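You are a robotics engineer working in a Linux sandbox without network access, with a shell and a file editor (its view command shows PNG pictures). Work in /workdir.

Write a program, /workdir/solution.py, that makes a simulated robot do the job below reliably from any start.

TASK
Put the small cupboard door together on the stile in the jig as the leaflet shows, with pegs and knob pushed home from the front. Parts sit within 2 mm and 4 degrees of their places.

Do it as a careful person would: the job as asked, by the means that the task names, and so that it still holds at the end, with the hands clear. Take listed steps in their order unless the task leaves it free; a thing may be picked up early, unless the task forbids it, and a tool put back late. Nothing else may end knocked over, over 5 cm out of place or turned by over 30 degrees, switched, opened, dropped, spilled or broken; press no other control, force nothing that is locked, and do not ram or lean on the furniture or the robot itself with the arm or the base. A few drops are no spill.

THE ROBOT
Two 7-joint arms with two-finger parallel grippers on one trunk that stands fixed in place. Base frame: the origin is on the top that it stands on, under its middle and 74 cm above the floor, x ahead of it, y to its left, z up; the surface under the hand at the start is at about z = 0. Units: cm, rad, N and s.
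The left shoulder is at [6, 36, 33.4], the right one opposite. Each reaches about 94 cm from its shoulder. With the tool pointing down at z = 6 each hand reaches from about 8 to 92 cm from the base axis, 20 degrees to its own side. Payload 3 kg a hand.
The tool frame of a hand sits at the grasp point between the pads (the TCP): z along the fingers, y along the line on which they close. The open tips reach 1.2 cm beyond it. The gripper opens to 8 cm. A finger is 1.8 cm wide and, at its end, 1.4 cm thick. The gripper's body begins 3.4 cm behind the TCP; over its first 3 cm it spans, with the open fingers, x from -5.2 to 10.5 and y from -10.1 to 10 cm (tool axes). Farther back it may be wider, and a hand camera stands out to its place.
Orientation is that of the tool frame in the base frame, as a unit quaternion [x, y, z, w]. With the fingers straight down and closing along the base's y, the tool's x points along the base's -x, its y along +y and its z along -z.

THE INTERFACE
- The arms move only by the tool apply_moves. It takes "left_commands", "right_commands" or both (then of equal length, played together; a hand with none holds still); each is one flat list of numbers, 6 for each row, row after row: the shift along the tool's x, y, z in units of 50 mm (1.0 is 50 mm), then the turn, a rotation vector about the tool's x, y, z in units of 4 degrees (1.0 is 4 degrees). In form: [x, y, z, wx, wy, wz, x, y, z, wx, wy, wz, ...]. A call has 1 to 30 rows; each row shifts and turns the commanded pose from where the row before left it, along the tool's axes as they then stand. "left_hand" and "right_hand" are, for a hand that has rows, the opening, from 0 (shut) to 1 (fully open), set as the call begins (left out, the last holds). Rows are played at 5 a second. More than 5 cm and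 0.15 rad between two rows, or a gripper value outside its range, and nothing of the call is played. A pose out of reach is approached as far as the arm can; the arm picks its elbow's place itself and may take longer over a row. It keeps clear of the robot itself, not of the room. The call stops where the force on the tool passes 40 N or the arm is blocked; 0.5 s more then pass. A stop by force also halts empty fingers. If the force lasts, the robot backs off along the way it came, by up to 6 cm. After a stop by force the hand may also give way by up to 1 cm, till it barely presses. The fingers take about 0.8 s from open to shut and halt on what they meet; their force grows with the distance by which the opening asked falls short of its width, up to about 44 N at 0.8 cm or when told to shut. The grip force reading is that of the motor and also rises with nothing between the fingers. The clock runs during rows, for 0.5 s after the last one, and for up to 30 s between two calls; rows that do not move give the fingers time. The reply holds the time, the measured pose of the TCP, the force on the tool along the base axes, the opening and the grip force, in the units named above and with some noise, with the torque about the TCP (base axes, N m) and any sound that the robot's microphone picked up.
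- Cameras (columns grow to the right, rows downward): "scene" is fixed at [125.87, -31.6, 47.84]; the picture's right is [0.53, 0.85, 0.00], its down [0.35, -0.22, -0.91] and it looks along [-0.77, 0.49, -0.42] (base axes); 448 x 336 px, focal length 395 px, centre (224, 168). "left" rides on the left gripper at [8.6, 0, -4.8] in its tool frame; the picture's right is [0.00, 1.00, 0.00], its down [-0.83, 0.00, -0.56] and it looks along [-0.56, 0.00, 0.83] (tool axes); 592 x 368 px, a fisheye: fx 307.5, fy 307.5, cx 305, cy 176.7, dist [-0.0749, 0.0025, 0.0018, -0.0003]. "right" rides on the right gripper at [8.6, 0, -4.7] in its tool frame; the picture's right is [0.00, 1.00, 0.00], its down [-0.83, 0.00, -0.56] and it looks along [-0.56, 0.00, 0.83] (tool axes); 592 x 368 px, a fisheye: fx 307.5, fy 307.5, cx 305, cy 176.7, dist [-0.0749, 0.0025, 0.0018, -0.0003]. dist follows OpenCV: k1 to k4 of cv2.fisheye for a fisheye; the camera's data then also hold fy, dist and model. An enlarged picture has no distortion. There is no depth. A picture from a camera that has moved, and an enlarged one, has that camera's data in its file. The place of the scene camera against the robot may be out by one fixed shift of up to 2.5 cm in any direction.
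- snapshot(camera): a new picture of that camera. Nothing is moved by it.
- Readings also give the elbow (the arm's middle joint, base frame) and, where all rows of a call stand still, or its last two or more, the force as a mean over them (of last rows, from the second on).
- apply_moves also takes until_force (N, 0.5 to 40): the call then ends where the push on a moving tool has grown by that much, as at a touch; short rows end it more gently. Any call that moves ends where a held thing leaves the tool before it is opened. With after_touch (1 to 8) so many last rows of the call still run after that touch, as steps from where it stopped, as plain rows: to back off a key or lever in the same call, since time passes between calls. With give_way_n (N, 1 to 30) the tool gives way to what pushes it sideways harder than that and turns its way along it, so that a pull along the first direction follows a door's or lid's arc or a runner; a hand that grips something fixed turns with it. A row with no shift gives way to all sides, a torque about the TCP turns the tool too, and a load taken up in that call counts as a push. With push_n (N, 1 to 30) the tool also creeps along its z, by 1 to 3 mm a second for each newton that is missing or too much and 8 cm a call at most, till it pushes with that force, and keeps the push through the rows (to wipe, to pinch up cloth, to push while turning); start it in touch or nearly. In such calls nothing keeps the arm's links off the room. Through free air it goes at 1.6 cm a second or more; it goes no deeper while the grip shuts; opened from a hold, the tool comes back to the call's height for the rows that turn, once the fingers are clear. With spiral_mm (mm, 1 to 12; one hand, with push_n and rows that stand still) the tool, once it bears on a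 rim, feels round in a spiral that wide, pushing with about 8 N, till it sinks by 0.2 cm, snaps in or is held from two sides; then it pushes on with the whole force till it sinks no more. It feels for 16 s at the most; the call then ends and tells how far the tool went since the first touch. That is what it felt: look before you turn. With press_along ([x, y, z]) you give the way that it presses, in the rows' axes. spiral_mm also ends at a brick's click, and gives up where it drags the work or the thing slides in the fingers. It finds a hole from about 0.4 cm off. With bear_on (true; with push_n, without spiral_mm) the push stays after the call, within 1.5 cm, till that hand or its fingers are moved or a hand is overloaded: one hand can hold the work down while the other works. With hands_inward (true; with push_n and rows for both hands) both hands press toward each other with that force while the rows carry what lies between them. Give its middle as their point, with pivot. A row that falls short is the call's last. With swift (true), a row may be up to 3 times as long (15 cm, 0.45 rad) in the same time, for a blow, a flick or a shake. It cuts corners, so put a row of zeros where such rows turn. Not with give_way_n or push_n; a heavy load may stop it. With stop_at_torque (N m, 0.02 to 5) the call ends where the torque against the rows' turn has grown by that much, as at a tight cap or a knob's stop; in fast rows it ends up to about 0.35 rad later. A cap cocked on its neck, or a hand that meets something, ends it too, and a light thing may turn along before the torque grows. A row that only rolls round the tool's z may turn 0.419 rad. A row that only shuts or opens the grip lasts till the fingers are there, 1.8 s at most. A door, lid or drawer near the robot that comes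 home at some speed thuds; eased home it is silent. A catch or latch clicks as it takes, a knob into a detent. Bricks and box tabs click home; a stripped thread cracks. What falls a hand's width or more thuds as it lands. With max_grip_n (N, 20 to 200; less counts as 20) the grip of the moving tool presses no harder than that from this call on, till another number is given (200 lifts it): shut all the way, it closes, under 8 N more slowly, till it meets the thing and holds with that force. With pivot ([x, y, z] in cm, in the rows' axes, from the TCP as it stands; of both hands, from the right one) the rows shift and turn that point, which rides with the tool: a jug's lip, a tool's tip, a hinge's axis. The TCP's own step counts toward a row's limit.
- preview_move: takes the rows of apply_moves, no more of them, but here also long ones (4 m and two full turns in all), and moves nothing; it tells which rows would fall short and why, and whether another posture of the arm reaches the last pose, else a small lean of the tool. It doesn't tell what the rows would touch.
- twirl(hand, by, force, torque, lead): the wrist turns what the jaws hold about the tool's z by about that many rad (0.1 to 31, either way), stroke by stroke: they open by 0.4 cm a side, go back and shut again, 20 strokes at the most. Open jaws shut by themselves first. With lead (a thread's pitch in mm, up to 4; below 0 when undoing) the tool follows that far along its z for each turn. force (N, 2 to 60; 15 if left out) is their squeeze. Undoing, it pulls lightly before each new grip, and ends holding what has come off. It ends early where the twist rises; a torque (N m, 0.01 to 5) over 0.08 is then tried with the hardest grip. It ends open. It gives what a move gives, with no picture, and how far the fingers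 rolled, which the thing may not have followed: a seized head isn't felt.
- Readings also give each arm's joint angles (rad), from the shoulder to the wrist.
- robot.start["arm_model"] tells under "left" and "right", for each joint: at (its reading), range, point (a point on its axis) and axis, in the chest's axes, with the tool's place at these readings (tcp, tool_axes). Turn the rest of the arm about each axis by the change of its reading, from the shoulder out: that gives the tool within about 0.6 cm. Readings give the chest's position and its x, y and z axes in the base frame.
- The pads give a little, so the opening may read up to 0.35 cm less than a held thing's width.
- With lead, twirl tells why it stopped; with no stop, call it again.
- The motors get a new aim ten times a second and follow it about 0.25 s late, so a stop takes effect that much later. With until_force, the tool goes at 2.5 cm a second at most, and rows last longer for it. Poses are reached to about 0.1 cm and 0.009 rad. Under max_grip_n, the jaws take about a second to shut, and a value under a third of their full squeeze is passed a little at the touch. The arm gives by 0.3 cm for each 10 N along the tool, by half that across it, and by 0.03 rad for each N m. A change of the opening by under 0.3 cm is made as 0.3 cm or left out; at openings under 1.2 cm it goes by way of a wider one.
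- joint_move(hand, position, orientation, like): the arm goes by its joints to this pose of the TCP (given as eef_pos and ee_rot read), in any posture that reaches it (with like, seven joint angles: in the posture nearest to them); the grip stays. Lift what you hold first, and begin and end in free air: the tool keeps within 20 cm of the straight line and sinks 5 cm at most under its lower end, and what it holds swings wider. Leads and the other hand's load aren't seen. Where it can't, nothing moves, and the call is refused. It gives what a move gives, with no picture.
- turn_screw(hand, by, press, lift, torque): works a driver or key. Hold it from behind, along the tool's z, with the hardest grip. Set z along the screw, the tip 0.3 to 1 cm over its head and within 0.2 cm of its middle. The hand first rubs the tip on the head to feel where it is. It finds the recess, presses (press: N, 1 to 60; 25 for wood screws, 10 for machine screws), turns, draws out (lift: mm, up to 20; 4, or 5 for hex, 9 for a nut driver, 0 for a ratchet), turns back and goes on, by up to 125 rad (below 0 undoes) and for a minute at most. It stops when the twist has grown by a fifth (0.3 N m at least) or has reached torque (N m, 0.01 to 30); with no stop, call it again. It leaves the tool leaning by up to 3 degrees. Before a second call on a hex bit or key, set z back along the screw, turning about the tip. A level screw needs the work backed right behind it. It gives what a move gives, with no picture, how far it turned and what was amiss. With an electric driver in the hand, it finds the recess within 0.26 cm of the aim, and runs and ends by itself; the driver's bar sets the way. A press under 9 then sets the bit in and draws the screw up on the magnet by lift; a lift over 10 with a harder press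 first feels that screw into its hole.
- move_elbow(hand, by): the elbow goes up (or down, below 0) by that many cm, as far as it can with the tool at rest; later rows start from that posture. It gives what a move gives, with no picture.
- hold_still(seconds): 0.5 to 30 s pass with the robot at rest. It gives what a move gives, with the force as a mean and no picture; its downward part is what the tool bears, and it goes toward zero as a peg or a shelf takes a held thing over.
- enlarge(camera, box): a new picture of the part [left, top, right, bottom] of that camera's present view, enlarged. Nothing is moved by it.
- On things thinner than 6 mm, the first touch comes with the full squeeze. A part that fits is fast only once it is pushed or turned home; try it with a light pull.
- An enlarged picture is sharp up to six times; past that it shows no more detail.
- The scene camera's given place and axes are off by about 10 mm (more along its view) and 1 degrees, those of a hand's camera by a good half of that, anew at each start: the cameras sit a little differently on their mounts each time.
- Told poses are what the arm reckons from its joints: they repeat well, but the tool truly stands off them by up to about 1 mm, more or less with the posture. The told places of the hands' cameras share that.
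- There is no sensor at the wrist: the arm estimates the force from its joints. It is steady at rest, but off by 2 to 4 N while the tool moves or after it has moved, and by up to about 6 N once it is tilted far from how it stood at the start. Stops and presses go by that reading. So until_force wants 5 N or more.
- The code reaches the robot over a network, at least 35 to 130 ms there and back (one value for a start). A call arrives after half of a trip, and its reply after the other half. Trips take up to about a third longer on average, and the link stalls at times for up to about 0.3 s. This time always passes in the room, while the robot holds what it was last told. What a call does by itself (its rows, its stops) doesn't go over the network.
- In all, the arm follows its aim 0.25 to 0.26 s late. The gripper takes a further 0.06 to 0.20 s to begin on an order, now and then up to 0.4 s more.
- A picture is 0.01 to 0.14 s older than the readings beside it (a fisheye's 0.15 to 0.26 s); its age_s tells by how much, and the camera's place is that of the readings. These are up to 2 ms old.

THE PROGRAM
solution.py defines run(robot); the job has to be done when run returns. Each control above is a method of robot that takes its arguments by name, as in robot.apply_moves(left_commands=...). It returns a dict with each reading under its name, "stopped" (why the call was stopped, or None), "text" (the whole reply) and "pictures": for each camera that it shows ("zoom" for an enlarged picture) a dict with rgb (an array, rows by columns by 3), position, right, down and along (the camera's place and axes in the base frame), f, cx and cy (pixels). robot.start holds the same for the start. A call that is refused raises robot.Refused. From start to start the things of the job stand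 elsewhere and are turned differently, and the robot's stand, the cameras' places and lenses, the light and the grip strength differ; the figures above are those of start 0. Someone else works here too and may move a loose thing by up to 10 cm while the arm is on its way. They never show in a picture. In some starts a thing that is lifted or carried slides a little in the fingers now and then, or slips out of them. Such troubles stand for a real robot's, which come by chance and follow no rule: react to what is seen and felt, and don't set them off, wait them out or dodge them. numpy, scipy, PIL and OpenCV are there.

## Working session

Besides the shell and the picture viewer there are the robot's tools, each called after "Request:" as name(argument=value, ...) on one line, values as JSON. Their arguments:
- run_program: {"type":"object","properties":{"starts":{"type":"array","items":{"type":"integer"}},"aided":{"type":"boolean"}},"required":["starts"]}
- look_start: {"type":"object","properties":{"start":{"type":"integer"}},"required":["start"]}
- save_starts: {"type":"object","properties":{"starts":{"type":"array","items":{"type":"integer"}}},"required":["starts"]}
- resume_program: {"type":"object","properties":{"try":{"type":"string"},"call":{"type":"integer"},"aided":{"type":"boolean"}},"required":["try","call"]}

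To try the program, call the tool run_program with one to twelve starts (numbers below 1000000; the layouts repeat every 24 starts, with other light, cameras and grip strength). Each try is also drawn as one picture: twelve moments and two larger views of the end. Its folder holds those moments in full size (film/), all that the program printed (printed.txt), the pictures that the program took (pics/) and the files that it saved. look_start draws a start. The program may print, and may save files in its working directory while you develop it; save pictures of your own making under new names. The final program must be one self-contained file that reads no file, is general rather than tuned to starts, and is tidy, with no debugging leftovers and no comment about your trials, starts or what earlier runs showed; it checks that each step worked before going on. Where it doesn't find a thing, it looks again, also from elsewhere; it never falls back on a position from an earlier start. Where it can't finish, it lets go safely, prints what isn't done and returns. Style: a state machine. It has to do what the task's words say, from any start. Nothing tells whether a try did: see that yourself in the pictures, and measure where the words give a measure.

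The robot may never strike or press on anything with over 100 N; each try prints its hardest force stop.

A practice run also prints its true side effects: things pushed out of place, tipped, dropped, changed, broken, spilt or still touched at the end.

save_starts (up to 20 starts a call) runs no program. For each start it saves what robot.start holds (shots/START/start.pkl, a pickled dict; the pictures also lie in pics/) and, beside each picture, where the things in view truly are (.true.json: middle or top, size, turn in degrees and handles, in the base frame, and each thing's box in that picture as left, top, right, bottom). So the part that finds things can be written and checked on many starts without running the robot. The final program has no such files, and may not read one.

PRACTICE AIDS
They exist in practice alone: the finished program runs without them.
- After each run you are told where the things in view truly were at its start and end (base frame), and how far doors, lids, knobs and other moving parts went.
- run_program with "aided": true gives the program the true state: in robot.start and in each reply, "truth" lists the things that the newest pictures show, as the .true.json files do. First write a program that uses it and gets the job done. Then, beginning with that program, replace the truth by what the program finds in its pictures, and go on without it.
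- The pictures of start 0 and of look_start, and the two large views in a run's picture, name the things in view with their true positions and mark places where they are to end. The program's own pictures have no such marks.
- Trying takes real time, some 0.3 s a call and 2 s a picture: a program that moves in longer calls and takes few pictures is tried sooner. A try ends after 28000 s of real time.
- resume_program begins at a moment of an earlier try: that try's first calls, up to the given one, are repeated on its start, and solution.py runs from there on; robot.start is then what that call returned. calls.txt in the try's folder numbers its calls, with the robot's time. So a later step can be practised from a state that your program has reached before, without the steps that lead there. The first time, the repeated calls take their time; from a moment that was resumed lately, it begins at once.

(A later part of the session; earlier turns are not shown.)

Request:
run_program(starts=[1044,1045,1046,1047,1048,1049,1050,1051,1052,1053,1054,1055], aided=true)

```text
start 1044: the program ran to its end; ended at 951 s after 596 calls; force stops 0; side effects: none; picture: runs/047_start1044/film.png
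truly, at the start (base frame, cm): knob stile middle [54.8, 15.2, 3.0], turned 135.0 degrees; end rail middle [70.2, 3.5, 2.4], turned 95.0 degrees; middle rail middle [72.8, -2.3, 5.0], turned 151.0 degrees; end rail middle [55.9, -20.6, 2.4], turned 79.0 degrees; cherry door panel middle [26.5, 22.3, 6.5], turned 135.0 degrees; cherry door panel middle [21.2, 17.0, 6.5], turned 135.0 degrees; walnut peg middle [41.8, 28.4, 3.2], turned 135.0 degrees; walnut peg middle [38.6, 31.6, 3.2], turned 135.0 degrees; walnut peg middle [35.5, 34.8, 3.2], turned 135.0 degrees; walnut peg middle [32.3, 37.9, 3.2], turned 135.0 degrees; walnut door knob middle [32.7, 28.5, 3.2], turned 135.0 degrees; hinge stile middle [43.5, 3.9, 6.0], turned 135.0 degrees; door board middle [47.0, 7.4, 3.6], turned 135.0 degrees; cupboard door leaflet middle [24.7, -24.8, 13.3], turned 126.0 degrees
truly, at the end (base frame, cm): knob stile middle [43.5, 3.8, 18.2], turned 135.0 degrees; end rail middle [36.4, 10.9, 12.1], turned -45.0 degrees; middle rail middle [43.5, 3.8, 12.1], turned -45.0 degrees; end rail middle [50.6, -3.3, 12.1], turned 135.0 degrees; cherry door panel middle [47.1, 0.3, 12.1], turned 135.0 degrees; cherry door panel middle [40.0, 7.4, 12.1], turned 135.0 degrees; walnut peg middle [51.0, -2.7, 6.3], turned 136.0 degrees; walnut peg middle [51.1, -2.8, 17.9], turned 136.0 degrees; walnut peg middle [36.9, 11.4, 6.3], turned 136.0 degrees; walnut peg middle [37.0, 11.4, 17.9], turned 136.0 degrees; walnut door knob middle [44.5, 4.7, 17.8], turned 136.0 degrees
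The door is together.
real 1792 cpu 232

start 1045: the program ran to its end; ended at 1018 s after 662 calls; force stops 0; side effects: none; picture: runs/047_start1045/film.png
truly, at the start (base frame, cm): knob stile middle [54.8, 15.2, 3.0], turned 135.0 degrees; end rail middle [38.7, -8.0, 2.4], turned 15.0 degrees; middle rail middle [68.7, -19.1, 2.4], turned 74.0 degrees; end rail middle [70.9, 7.0, 8.3], turned -91.0 degrees; cherry door panel middle [26.5, 22.3, 6.5], turned 135.0 degrees; cherry door panel middle [21.2, 17.0, 6.5], turned 135.0 degrees; walnut peg middle [41.8, 28.4, 3.2], turned 135.0 degrees; walnut peg middle [38.6, 31.6, 3.2], turned 135.0 degrees; walnut peg middle [35.5, 34.8, 3.2], turned 135.0 degrees; walnut peg middle [32.3, 37.9, 3.2], turned 135.0 degrees; walnut door knob middle [32.7, 28.5, 3.2], turned 135.0 degrees; hinge stile middle [43.5, 3.9, 6.0], turned 135.0 degrees; door board middle [47.0, 7.4, 3.6], turned 135.0 degrees; cupboard door leaflet middle [27.4, -24.9, 13.3], turned 123.0 degrees
truly, at the end (base frame, cm): knob stile middle [43.5, 3.8, 18.2], turned 135.0 degrees; end rail middle [36.4, 10.9, 12.1], turned -45.0 degrees; middle rail middle [43.5, 3.8, 12.1], turned 135.0 degrees; end rail middle [50.6, -3.2, 12.1], turned 135.0 degrees; cherry door panel middle [47.1, 0.3, 12.1], turned 135.0 degrees; cherry door panel middle [40.0, 7.4, 12.1], turned -45.0 degrees; walnut peg middle [51.0, -2.7, 6.3], turned 136.0 degrees; walnut peg middle [36.9, 11.4, 6.3], turned 136.0 degrees; walnut peg middle [51.1, -2.7, 17.9], turned 136.0 degrees; walnut peg middle [36.9, 11.4, 17.9], turned 138.0 degrees; walnut door knob middle [44.4, 4.8, 17.8], turned 136.0 degrees
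The door is together.
real 1923 cpu 263

start 1046: the program ran to its end; ended at 1094 s after 675 calls; force stops 0; side effects: none; picture: runs/047_start1046/film.png
truly, at the start (base frame, cm): knob stile middle [54.8, 15.2, 3.0], turned 135.0 degrees; end rail middle [66.3, 12.1, 2.4], turned 31.0 degrees; middle rail middle [52.7, -18.5, 2.4], turned -121.0 degrees; end rail middle [33.8, -2.3, 2.4], turned -121.0 degrees; cherry door panel middle [26.5, 22.3, 6.5], turned 135.0 degrees; cherry door panel middle [21.2, 17.0, 6.5], turned 135.0 degrees; walnut peg middle [41.8, 28.4, 3.2], turned 135.0 degrees; walnut peg middle [38.7, 31.6, 3.2], turned 135.0 degrees; walnut peg middle [35.5, 34.7, 3.2], turned 135.0 degrees; walnut peg middle [32.3, 37.9, 3.2], turned 135.0 degrees; walnut door knob middle [32.7, 28.5, 3.2], turned 135.0 degrees; hinge stile middle [43.5, 3.9, 6.0], turned 135.0 degrees; door board middle [47.0, 7.4, 3.6], turned 135.0 degrees
truly, at the end (base frame, cm): knob stile middle [43.5, 3.8, 18.2], turned 135.0 degrees; end rail middle [36.4, 10.9, 12.1], turned -45.0 degrees; middle rail middle [43.5, 3.8, 12.1], turned -45.0 degrees; end rail middle [50.6, -3.2, 12.1], turned 135.0 degrees; cherry door panel middle [47.1, 0.3, 12.1], turned 135.0 degrees; cherry door panel middle [39.9, 7.4, 12.1], turned 135.0 degrees; walnut peg middle [36.9, 11.4, 6.3], turned 136.0 degrees; walnut peg middle [51.1, -2.7, 6.3], turned 136.0 degrees; walnut peg middle [51.1, -2.7, 17.9], turned 136.0 degrees; walnut peg middle [36.9, 11.4, 17.9], turned 135.0 degrees; walnut door knob middle [44.4, 4.7, 17.8], turned 136.0 degrees
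The door is together.
real 1975 cpu 279

start 1047: the program ran to its end; ended at 990 s after 656 calls; force stops 0; side effects: none; picture: runs/047_start1047/film.png
truly, at the start (base frame, cm): knob stile middle [54.8, 15.2, 3.0], turned 135.0 degrees; end rail middle [60.0, -6.4, 2.4], turned -174.0 degrees; middle rail middle [80.9, -6.8, 2.4], turned 47.0 degrees; end rail middle [49.5, -16.3, 2.4], turned -171.0 degrees; cherry door panel middle [26.5, 22.3, 6.5], turned 135.0 degrees; cherry door panel middle [21.2, 17.0, 6.5], turned 135.0 degrees; walnut peg middle [41.8, 28.4, 3.2], turned 135.0 degrees; walnut peg middle [38.7, 31.6, 3.2], turned 135.0 degrees; walnut peg middle [35.5, 34.7, 3.2], turned 135.0 degrees; walnut peg middle [32.3, 37.9, 3.2], turned 135.0 degrees; walnut door knob middle [32.7, 28.5, 3.2], turned 135.0 degrees; hinge stile middle [43.5, 3.9, 6.0], turned 135.0 degrees; door board middle [47.0, 7.4, 3.6], turned 135.0 degrees
truly, at the end (base frame, cm): knob stile middle [43.5, 3.9, 18.2], turned 135.0 degrees; end rail middle [36.4, 10.9, 12.1], turned -45.0 degrees; middle rail middle [43.5, 3.9, 12.1], turned 135.0 degrees; end rail middle [50.5, -3.2, 12.1], turned 135.0 degrees; cherry door panel middle [47.0, 0.3, 12.1], turned 135.0 degrees; cherry door panel middle [40.0, 7.4, 12.1], turned 135.0 degrees; walnut peg middle [51.0, -2.7, 17.9], turned 138.0 degrees; walnut peg middle [51.0, -2.7, 6.3], turned 136.0 degrees; walnut peg middle [36.9, 11.5, 6.3], turned 136.0 degrees; walnut peg middle [36.9, 11.4, 17.9], turned 137.0 degrees; walnut door knob middle [44.4, 4.8, 17.8], turned 136.0 degrees
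The door is together.
real 1907 cpu 266

start 1048: the program ran to its end; ended at 948 s after 613 calls; force stops 0; side effects: none; picture: runs/047_start1048/film.png
truly, at the start (base frame, cm): knob stile middle [54.8, 15.2, 3.0], turned 135.0 degrees; end rail middle [49.0, -14.5, 2.4], turned 74.0 degrees; middle rail middle [78.1, -10.6, 8.3], turned 158.0 degrees; end rail middle [62.7, -18.5, 2.4], turned 131.0 degrees; cherry door panel middle [26.5, 22.3, 6.5], turned 135.0 degrees; cherry door panel middle [21.2, 17.0, 6.5], turned 135.0 degrees; walnut peg middle [41.8, 28.4, 3.2], turned 135.0 degrees; walnut peg middle [38.7, 31.6, 3.2], turned 135.0 degrees; walnut peg middle [35.5, 34.7, 3.2], turned 135.0 degrees; walnut peg middle [32.3, 37.9, 3.2], turned 135.0 degrees; walnut door knob middle [32.7, 28.5, 3.2], turned 135.0 degrees; hinge stile middle [43.5, 3.9, 6.0], turned 135.0 degrees; door board middle [47.0, 7.4, 3.6], turned 135.0 degrees
truly, at the end (base frame, cm): knob stile middle [43.5, 3.9, 18.2], turned 135.0 degrees; end rail middle [36.4, 10.9, 12.1], turned -45.0 degrees; middle rail middle [43.5, 3.9, 12.1], turned 135.0 degrees; end rail middle [50.6, -3.2, 12.1], turned 135.0 degrees; cherry door panel middle [47.0, 0.3, 12.1], turned 135.0 degrees; cherry door panel middle [40.0, 7.4, 12.1], turned 135.0 degrees; walnut peg middle [51.1, -2.7, 6.3], turned 134.0 degrees; walnut peg middle [37.0, 11.4, 6.3], turned 134.0 degrees; walnut peg middle [51.1, -2.6, 17.9], turned 135.0 degrees; walnut peg middle [36.9, 11.5, 17.9], turned 136.0 degrees; walnut door knob middle [44.4, 4.8, 17.8], turned 135.0 degrees
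The door is together.
real 1795 cpu 237

start 1049: the program ran to its end; ended at 713 s after 396 calls; force stops 0; side effects: none; picture: runs/047_start1049/film.png
truly, at the start (base frame, cm): knob stile middle [54.8, 8.1, 3.0], turned 135.0 degrees; end rail middle [41.3, -26.4, 5.0], turned 83.0 degrees; middle rail middle [63.3, 7.6, 2.4], turned 48.0 degrees; end rail middle [37.6, -17.9, 1.0], turned -130.0 degrees; cherry door panel middle [26.5, 15.2, 6.5], turned 135.0 degrees; cherry door panel middle [21.2, 9.9, 6.5], turned 135.0 degrees; walnut peg middle [41.8, 21.3, 3.2], turned 135.0 degrees; walnut peg middle [38.6, 24.5, 3.2], turned 135.0 degrees; walnut peg middle [35.5, 27.7, 3.2], turned 135.0 degrees; walnut peg middle [32.3, 30.9, 3.2], turned 135.0 degrees; walnut door knob middle [32.7, 21.4, 3.2], turned 135.0 degrees; hinge stile middle [43.5, -3.2, 6.0], turned 135.0 degrees; door board middle [47.0, 0.4, 3.6], turned 135.0 degrees; cupboard door leaflet middle [19.7, -19.8, 13.3], turned 134.0 degrees
truly, at the end (base frame, cm): knob stile middle [54.9, 8.2, 3.0], turned 136.0 degrees; end rail middle [50.6, -10.2, 12.1], turned 135.0 degrees; middle rail middle [43.5, -3.2, 12.1], turned -45.0 degrees; end rail middle [36.5, 3.9, 12.1], turned -45.0 degrees; cherry door panel middle [47.1, -6.7, 12.1], turned 135.0 degrees; cherry door panel middle [51.5, 1.3, 2.1], turned 166.0 degrees; walnut peg middle [41.8, 21.4, 3.2], turned 136.0 degrees; walnut peg middle [38.6, 24.5, 3.2], turned 136.0 degrees; walnut peg middle [35.4, 27.7, 3.2], turned 136.0 degrees; walnut peg middle [32.3, 30.9, 3.2], turned 136.0 degrees; walnut door knob middle [32.6, 21.5, 3.2], turned 140.0 degrees
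Not done: panel, knob stile, peg, peg, peg, peg, knob (no place to lay the panel down)
real 1298 cpu 183

start 1050: the program ran to its end; ended at 948 s after 608 calls; force stops 0; side effects: none; picture: runs/047_start1050/film.png
truly, at the start (base frame, cm): knob stile middle [58.3, 11.7, 3.0], turned 135.0 degrees; end rail middle [63.5, 1.0, 2.4], turned 42.0 degrees; middle rail middle [68.7, -24.1, 2.4], turned 123.0 degrees; end rail middle [64.5, 13.1, 2.4], turned -125.0 degrees; cherry door panel middle [30.1, 18.7, 6.5], turned 135.0 degrees; cherry door panel middle [24.8, 13.4, 6.5], turned 135.0 degrees; walnut peg middle [45.4, 24.8, 3.2], turned 135.0 degrees; walnut peg middle [42.2, 28.0, 3.2], turned 135.0 degrees; walnut peg middle [39.0, 31.2, 3.2], turned 135.0 degrees; walnut peg middle [35.8, 34.4, 3.2], turned 135.0 degrees; walnut door knob middle [36.2, 24.9, 3.2], turned 135.0 degrees; hinge stile middle [47.0, 0.3, 6.0], turned 135.0 degrees; door board middle [50.6, 3.9, 3.6], turned 135.0 degrees
truly, at the end (base frame, cm): knob stile middle [47.0, 0.3, 18.2], turned 135.0 degrees; end rail middle [39.9, 7.4, 12.1], turned -45.0 degrees; middle rail middle [47.0, 0.3, 12.1], turned 135.0 degrees; end rail middle [54.1, -6.8, 12.1], turned 135.0 degrees; cherry door panel middle [50.5, -3.2, 12.1], turned 135.0 degrees; cherry door panel middle [43.4, 3.9, 12.1], turned 135.0 degrees; walnut peg middle [54.6, -6.3, 17.9], turned 135.0 degrees; walnut peg middle [40.4, 7.9, 6.3], turned 136.0 degrees; walnut peg middle [54.6, -6.3, 6.3], turned 136.0 degrees; walnut peg middle [40.4, 7.8, 17.9], turned 136.0 degrees; walnut door knob middle [47.9, 1.2, 17.9], turned 135.0 degrees
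The door is together.
real 1783 cpu 237

start 1051: the program ran to its end; ended at 963 s after 602 calls; force stops 0; side effects: none; picture: runs/047_start1051/film.png
truly, at the start (base frame, cm): knob stile middle [54.8, 8.1, 3.0], turned 135.0 degrees; end rail middle [63.8, -12.0, 2.4], turned -52.0 degrees; middle rail middle [76.9, -14.6, 2.4], turned -16.0 degrees; end rail middle [62.1, -26.8, 2.4], turned 149.0 degrees; cherry door panel middle [26.5, 15.2, 6.5], turned 135.0 degrees; cherry door panel middle [21.2, 9.9, 6.5], turned 135.0 degrees; walnut peg middle [41.8, 21.3, 3.2], turned 135.0 degrees; walnut peg middle [38.6, 24.5, 3.2], turned 135.0 degrees; walnut peg middle [35.5, 27.7, 3.2], turned 135.0 degrees; walnut peg middle [32.3, 30.9, 3.2], turned 135.0 degrees; walnut door knob middle [32.7, 21.4, 3.2], turned 135.0 degrees; hinge stile middle [43.5, -3.2, 6.0], turned 135.0 degrees; door board middle [47.0, 0.3, 3.6], turned 135.0 degrees
truly, at the end (base frame, cm): knob stile middle [43.5, -3.2, 18.2], turned 135.0 degrees; end rail middle [36.4, 3.9, 12.1], turned -45.0 degrees; middle rail middle [43.5, -3.1, 12.1], turned -45.0 degrees; end rail middle [50.6, -10.2, 12.1], turned 135.0 degrees; cherry door panel middle [47.0, -6.7, 12.1], turned 135.0 degrees; cherry door panel middle [39.9, 0.4, 12.1], turned 135.0 degrees; walnut peg middle [51.0, -9.7, 6.3], turned 135.0 degrees; walnut peg middle [51.1, -9.8, 17.9], turned 136.0 degrees; walnut peg middle [36.9, 4.4, 6.3], turned 136.0 degrees; walnut peg middle [36.9, 4.4, 17.9], turned 138.0 degrees; walnut door knob middle [44.4, -2.2, 17.8], turned 136.0 degrees
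The door is together.
real 1790 cpu 239

start 1052: the program ran to its end; ended at 981 s after 630 calls; force stops 0; side effects: none; picture: runs/047_start1052/film.png
truly, at the start (base frame, cm): knob stile middle [61.9, 29.3, 3.0], turned 135.0 degrees; end rail middle [66.7, -9.0, 2.4], turned -78.0 degrees; middle rail middle [68.1, 28.8, 2.4], turned 60.0 degrees; end rail middle [50.7, 10.0, 2.4], turned 59.0 degrees; cherry door panel middle [33.6, 36.4, 6.5], turned 135.0 degrees; cherry door panel middle [28.3, 31.1, 6.5], turned 135.0 degrees; walnut peg middle [48.9, 42.5, 3.2], turned 135.0 degrees; walnut peg middle [45.7, 45.7, 3.2], turned 135.0 degrees; walnut peg middle [42.5, 48.9, 3.2], turned 135.0 degrees; walnut peg middle [39.4, 52.1, 3.2], turned 135.0 degrees; walnut door knob middle [39.8, 42.6, 3.2], turned 135.0 degrees; hinge stile middle [50.6, 18.0, 6.0], turned 135.0 degrees; door board middle [54.1, 21.6, 3.6], turned 135.0 degrees; cupboard door leaflet middle [26.5, 7.9, 13.3], turned 137.0 degrees
truly, at the end (base frame, cm): knob stile middle [50.6, 18.0, 18.2], turned 135.0 degrees; end rail middle [57.7, 10.9, 12.1], turned 135.0 degrees; middle rail middle [50.6, 18.0, 12.1], turned 135.0 degrees; end rail middle [43.5, 25.1, 12.1], turned -45.0 degrees; cherry door panel middle [54.2, 14.4, 12.1], turned 135.0 degrees; cherry door panel middle [47.1, 21.5, 12.1], turned 135.0 degrees; walnut peg middle [58.2, 11.4, 17.9], turned 138.0 degrees; walnut peg middle [44.1, 25.5, 17.9], turned 136.0 degrees; walnut peg middle [58.2, 11.4, 6.3], turned 136.0 degrees; walnut peg middle [44.0, 25.6, 6.3], turned 136.0 degrees; walnut door knob middle [51.5, 18.9, 17.9], turned 137.0 degrees; folded orange t-shirt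 middle [44.4, -51.8, 3.1], turned -44.0 degrees
The door is together.
real 1866 cpu 261

start 1053: the program ran to its end; ended at 1024 s after 636 calls; force stops 0; side effects: none; picture: runs/047_start1053/film.png
truly, at the start (base frame, cm): knob stile middle [54.8, 15.2, 3.0], turned 135.0 degrees; end rail middle [66.0, -22.5, 8.3], turned 172.0 degrees; middle rail middle [45.6, -19.0, 1.6], turned 137.0 degrees; end rail middle [73.4, -9.1, 2.4], turned -39.0 degrees; cherry door panel middle [26.5, 22.3, 6.5], turned 135.0 degrees; cherry door panel middle [21.2, 17.0, 6.5], turned 135.0 degrees; walnut peg middle [41.8, 28.4, 3.2], turned 135.0 degrees; walnut peg middle [38.7, 31.6, 3.2], turned 135.0 degrees; walnut peg middle [35.5, 34.7, 3.2], turned 135.0 degrees; walnut peg middle [32.3, 37.9, 3.2], turned 135.0 degrees; walnut door knob middle [32.7, 28.5, 3.2], turned 135.0 degrees; hinge stile middle [43.5, 3.9, 6.0], turned 135.0 degrees; door board middle [47.0, 7.4, 3.6], turned 135.0 degrees
truly, at the end (base frame, cm): knob stile middle [43.5, 3.9, 18.2], turned 135.0 degrees; end rail middle [36.5, 11.0, 12.1], turned -45.0 degrees; middle rail middle [43.5, 3.9, 12.1], turned 135.0 degrees; end rail middle [50.6, -3.2, 12.1], turned 135.0 degrees; cherry door panel middle [47.1, 0.3, 12.1], turned 135.0 degrees; cherry door panel middle [40.0, 7.4, 12.1], turned 135.0 degrees; walnut peg middle [51.1, -2.7, 17.9], turned 138.0 degrees; walnut peg middle [36.9, 11.5, 6.3], turned 136.0 degrees; walnut peg middle [51.1, -2.7, 6.3], turned 136.0 degrees; walnut peg middle [37.0, 11.4, 17.9], turned 135.0 degrees; walnut door knob middle [44.5, 4.8, 17.8], turned 136.0 degrees
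truly, parts that move: brown mailer left front ear turns from 90 (shut) to 0 (open) degrees: -0 at the start, -0 to -0 on the way, -0 at the end; brown mailer front wall turns from 90 (shut) to 0 (open) degrees: 0 at the start, 0 to 0 on the way, 0 at the end; brown mailer right front ear turns from 90 (shut) to 0 (open) degrees: -0 at the start, -0 to -0 on the way, -0 at the end
The door is together.
real 1907 cpu 291

start 1054: the program ran to its end; ended at 1254 s after 722 calls; force stops 0; side effects: none; picture: runs/047_start1054/film.png
truly, at the start (base frame, cm): knob stile middle [54.8, 8.1, 3.0], turned 135.0 degrees; end rail middle [70.7, -25.2, 2.4], turned 49.0 degrees; middle rail middle [62.6, -7.1, 2.4], turned -84.0 degrees; end rail middle [59.9, 9.4, 2.4], turned -132.0 degrees; cherry door panel middle [26.5, 15.2, 6.5], turned 135.0 degrees; cherry door panel middle [21.2, 9.9, 6.5], turned 135.0 degrees; walnut peg middle [41.8, 21.3, 3.2], turned 135.0 degrees; walnut peg middle [38.6, 24.5, 3.2], turned 135.0 degrees; walnut peg middle [35.5, 27.7, 3.2], turned 135.0 degrees; walnut peg middle [32.3, 30.9, 3.2], turned 135.0 degrees; walnut door knob middle [32.7, 21.4, 3.2], turned 135.0 degrees; hinge stile middle [43.5, -3.2, 6.0], turned 135.0 degrees; door board middle [47.0, 0.4, 3.6], turned 135.0 degrees; cupboard door leaflet middle [23.1, -22.3, 13.3], turned 144.0 degrees
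truly, at the end (base frame, cm): knob stile middle [43.5, -3.2, 18.2], turned 135.0 degrees; end rail middle [36.4, 3.9, 12.1], turned -45.0 degrees; middle rail middle [43.5, -3.2, 12.1], turned 135.0 degrees; end rail middle [50.6, -10.3, 12.1], turned 135.0 degrees; cherry door panel middle [47.0, -6.7, 12.1], turned 135.0 degrees; cherry door panel middle [39.9, 0.4, 12.1], turned 135.0 degrees; walnut peg middle [51.1, -9.8, 6.3], turned 135.0 degrees; walnut peg middle [51.1, -9.8, 17.9], turned 138.0 degrees; walnut peg middle [36.9, 4.4, 6.3], turned 136.0 degrees; walnut peg middle [36.9, 4.4, 17.9], turned 138.0 degrees; walnut door knob middle [44.4, -2.3, 17.8], turned 136.0 degrees
The door is together.
real 2225 cpu 334

start 1055: the program ran to its end; ended at 929 s after 595 calls; force stops 0; side effects: none; picture: runs/047_start1055/film.png
truly, at the start (base frame, cm): knob stile middle [54.8, 15.2, 3.0], turned 135.0 degrees; end rail middle [71.4, 1.6, 2.4], turned -118.0 degrees; middle rail middle [64.9, -16.4, 2.4], turned -147.0 degrees; end rail middle [57.3, -2.6, 2.4], turned -14.0 degrees; cherry door panel middle [26.5, 22.3, 6.5], turned 135.0 degrees; cherry door panel middle [21.2, 17.0, 6.5], turned 135.0 degrees; walnut peg middle [41.8, 28.4, 3.2], turned 135.0 degrees; walnut peg middle [38.7, 31.6, 3.2], turned 135.0 degrees; walnut peg middle [35.5, 34.7, 3.2], turned 135.0 degrees; walnut peg middle [32.3, 37.9, 3.2], turned 135.0 degrees; walnut door knob middle [32.7, 28.5, 3.2], turned 135.0 degrees; hinge stile middle [43.5, 3.9, 6.0], turned 135.0 degrees; door board middle [47.0, 7.4, 3.6], turned 135.0 degrees; cupboard door leaflet middle [24.6, -20.0, 13.3], turned 130.0 degrees
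truly, at the end (base frame, cm): knob stile middle [43.4, 3.9, 18.2], turned 135.0 degrees; end rail middle [36.4, 11.0, 12.1], turned -45.0 degrees; middle rail middle [43.5, 3.9, 12.1], turned 135.0 degrees; end rail middle [50.5, -3.2, 12.1], turned 135.0 degrees; cherry door panel middle [47.0, 0.4, 12.1], turned 135.0 degrees; cherry door panel middle [39.9, 7.5, 12.1], turned 135.0 degrees; walnut peg middle [51.0, -2.7, 17.9], turned 136.0 degrees; walnut peg middle [36.9, 11.5, 6.3], turned 135.0 degrees; walnut peg middle [51.1, -2.7, 6.3], turned 136.0 degrees; walnut peg middle [36.9, 11.5, 17.9], turned 136.0 degrees; walnut door knob middle [44.3, 4.8, 17.8], turned 136.0 degrees
The door is together.
real 1762 cpu 223
```

```bash
cd /workdir && grep -H '!!!\|stopped\|sound' runs/047_*/log.txt | cut -c1-200 | grep -v 'click' | head -60; echo; tail -70 runs/047_start1049/log.txt | cut -c1-220
```

```text
runs/047_start1045/log.txt:[146 t251]    [joint_move stopped] stopped (left hand): the held thing left the tool; the commanded pose is now the meas
runs/047_start1045/log.txt:[146 t251]    [sound]  thud
runs/047_start1045/log.txt:[146 t251] !!! trouble in INSERT the left arm was stopped on its way: stopped (left hand): the held thing left the tool; the commanded pose is now the measured one
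runs/047_start1045/log.txt:[296 t491] !!! trouble in INSERT the panel does not go in
runs/047_start1046/log.txt:[108 t207] !!! trouble in INSERT the rail does not go in
runs/047_start1046/log.txt:[186 t328]    [apply_moves stopped] stopped in row 7 (right hand): the held thing left the tool; the commanded pose is no
runs/047_start1046/log.txt:[186 t328] !!! trouble in TAKE the rail did not come up
runs/047_start1048/log.txt:[371 t597] !!! trouble in INSERT the peg does not go in
runs/047_start1049/log.txt:[255 t448]    [joint_move stopped] stopped (left hand): the held thing left the tool; the commanded pose is now the meas
runs/047_start1049/log.txt:[255 t448]    [sound]  thud
runs/047_start1049/log.txt:[255 t448] !!! trouble in INSERT the left arm was stopped on its way: stopped (left hand): the held thing left the tool; the commanded pose is now the measured one
runs/047_start1049/log.txt:[300 t530] !!! trouble in TAKE the fingers missed the panel
runs/047_start1049/log.txt:[341 t598] !!! trouble in CHOOSE no hand can get at the panel
runs/047_start1049/log.txt:[343 t610] !!! trouble in CHOOSE no hand can get at the panel
runs/047_start1049/log.txt:[359 t639] !!! trouble in HAND_OVER no clear way for the right arm
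runs/047_start1049/log.txt:[363 t647] !!! trouble in HAND_OVER no clear way for the right arm
runs/047_start1049/log.txt:[366 t653] !!! trouble in HAND_OVER no clear way for the right arm
runs/047_start1049/log.txt:[369 t658] !!! trouble in HAND_OVER no clear way for the right arm
runs/047_start1049/log.txt:[372 t663] !!! trouble in HAND_OVER no clear way for the right arm
runs/047_start1049/log.txt:[381 t678] !!! trouble in HAND_OVER the panel does not show in the hand
runs/047_start1049/log.txt:[383 t680] !!! trouble in CHOOSE no place to lay the panel down
runs/047_start1049/log.txt:[385 t682] !!! trouble in CHOOSE no place to lay the panel down
runs/047_start1049/log.txt:[387 t684] !!! trouble in LAY_DOWN no clear way for the right arm
runs/047_start1049/log.txt:[389 t693] !!! trouble in CHOOSE no place to lay the panel down
runs/047_start1054/log.txt:[144 t314] !!! trouble in INSERT the rail does not go in
runs/047_start1054/log.txt:[162 t343]    [apply_moves stopped] stopped in row 3 (right hand): it sank and bears again, or is held from two sides; th
runs/047_start1054/log.txt:[285 t536] !!! trouble in INSERT the panel does not go in
runs/047_start1054/log.txt:[387 t708] !!! trouble in INSERT the stile does not go in

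[288 t503] found panel [15.347 10.2    4.964 -0.165 -1.213  2.632]
[289 t503] track 0.86 0.86 [0. 0. 0.]
[289 t503] ===== panel right 2.8 False x [-0.258 -0.949  0.182] z [-0.045 -0.176 -0.983] at [14.827  8.315  8.065]
[295 t521]   align 0.87 0.78>0.83 [-0.104 -0.211 -0.045] 
[295 t521] seek panel 0.93 [-0.011  0.039 -0.012 -0.    -0.001 -0.003]
[300 t530] shut 0.0 7.9 [-0.6  0.6 -0.7] 19.5
[300 t530] !!! trouble in TAKE the fingers missed the panel
[300 t530] --- RECOVER
[307 t544] track 0.86 0.86 [0.003 0.005 0.   ]
[307 t544] ===== panel left 3.2 False x [-0.24  -0.87   0.431] z [-0.112 -0.416 -0.902] at [14.844  8.242  7.977]
[313 t554]   align 0.87 0.80>0.80 [ 0.011  0.095 -0.026] 
[313 t554] seek panel 0.17 0.24 0.26 0.29 [ 0.103  0.028 -0.124 -0.     0.11   0.145]
[314 t554] track 0.87 0.86 [ 0.007  0.004 -0.   ]
[314 t554] --- SEARCH
[340 t598] find weak panel 0.75
[340 t598] found panel [15.481 12.176  2.19   0.368  2.03   2.004]
[341 t598] track 0.86 0.86 [-0.002  0.004 -0.   ]
[341 t598] !!! trouble in CHOOSE no hand can get at the panel
[341 t598] --- RECOVER
[343 t610] track 0.85 0.86 [-0.001  0.003 -0.   ]
[343 t610] !!! trouble in CHOOSE no hand can get at the panel
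[343 t610] --- RECOVER
[345 t615] track 0.86 0.86 [-0.001  0.004 -0.   ]
[345 t615] ===== panel right 8.8 False x [ 0.315  0.801 -0.51 ] z [-0.175 -0.479 -0.86 ] at [14.214  8.927  3.318]
[351 t625]   align 0.87 0.79>0.79 [ 0.045  0.054 -0.101] 
[351 t625] seek panel 0.95 [-0.058  0.05  -0.074 -0.018  0.002  0.001]
[356 t634] aim? right [ 0.059 -0.158 -0.036  0.003  0.001 -0.004]
[356 t634] shut 7.9 7.9 [ 2.  -4.7 -0.1] 22.5
[358 t636] track 0.85 0.86 [ 0.001  0.001 -0.   ]
[358 t636] --- HAND_OVER
[359 t639] !!! trouble in HAND_OVER no clear way for the right arm
[359 t639] --- RECOVER
[362 t645] track 0.85 0.86 [ 0.009  0.006 -0.   ]
[362 t645] --- HAND_OVER
[363 t647] !!! trouble in HAND_OVER no clear way for the right arm
[363 t647] --- RECOVER
[365 t650] track 0.86 0.86 [ 0.009  0.006 -0.   ]
[365 t650] --- HAND_OVER
[366 t653] !!! trouble in HAND_OVER no clear way for the right arm
[366 t653] --- RECOVER
[368 t656] track 0.85 0.86 [ 0.009  0.004 -0.   ]
[368 t656] --- HAND_OVER
[369 t658] !!! trouble in HAND_OVER no clear way for the right arm
[369 t658] --- RECOVER
[371 t660] track 0.86 0.86 [ 0.008  0.006 -0.   ]
[371 t660] --- HAND_OVER
[372 t663] !!! trouble in HAND_OVER no clear way for the right arm
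[372 t663] --- RECOVER
[374 t666] track 0.85 0.86 [ 0.009  0.006 -0.   ]
[374 t666] --- HAND_OVER
[381 t678] seek panel 0.25 0.4 0.36 0.41 [ 0.396 -0.298  0.17   0.017 -0.544  0.024]
[381 t678] !!! trouble in HAND_OVER the panel does not show in the hand
[381 t678] --- RECOVER
[383 t680] track 0.87 0.86 [ 0.015  0.008 -0.   ]
[383 t680] !!! trouble in CHOOSE no place to lay the panel down
[383 t680] --- RECOVER
[385 t682] track 0.86 0.86 [ 0.016  0.004 -0.001]
[385 t682] !!! trouble in CHOOSE no place to lay the panel down
[385 t682] --- RECOVER
[387 t684] track 0.87 0.86 [ 0.015  0.006 -0.   ]
[387 t684] --- LAY_DOWN
[387 t684] !!! trouble in LAY_DOWN no clear way for the right arm
[387 t684] --- RECOVER
[389 t693] track 0.86 0.86 [ 0.016  0.005 -0.   ]
[389 t693] !!! trouble in CHOOSE no place to lay the panel down
[389 t693] --- GIVE_UP
[392 t706] aim? right [-0.121 -0.191  0.083 -0.    -0.003  0.   ]
[393 t707] aim? right [-0.134 -0.202  0.082 -0.    -0.003  0.   ]
[394 t708] aim? right [-0.111 -0.183  0.119 -0.    -0.003  0.   ]
[394 t708] --- FINISH
```

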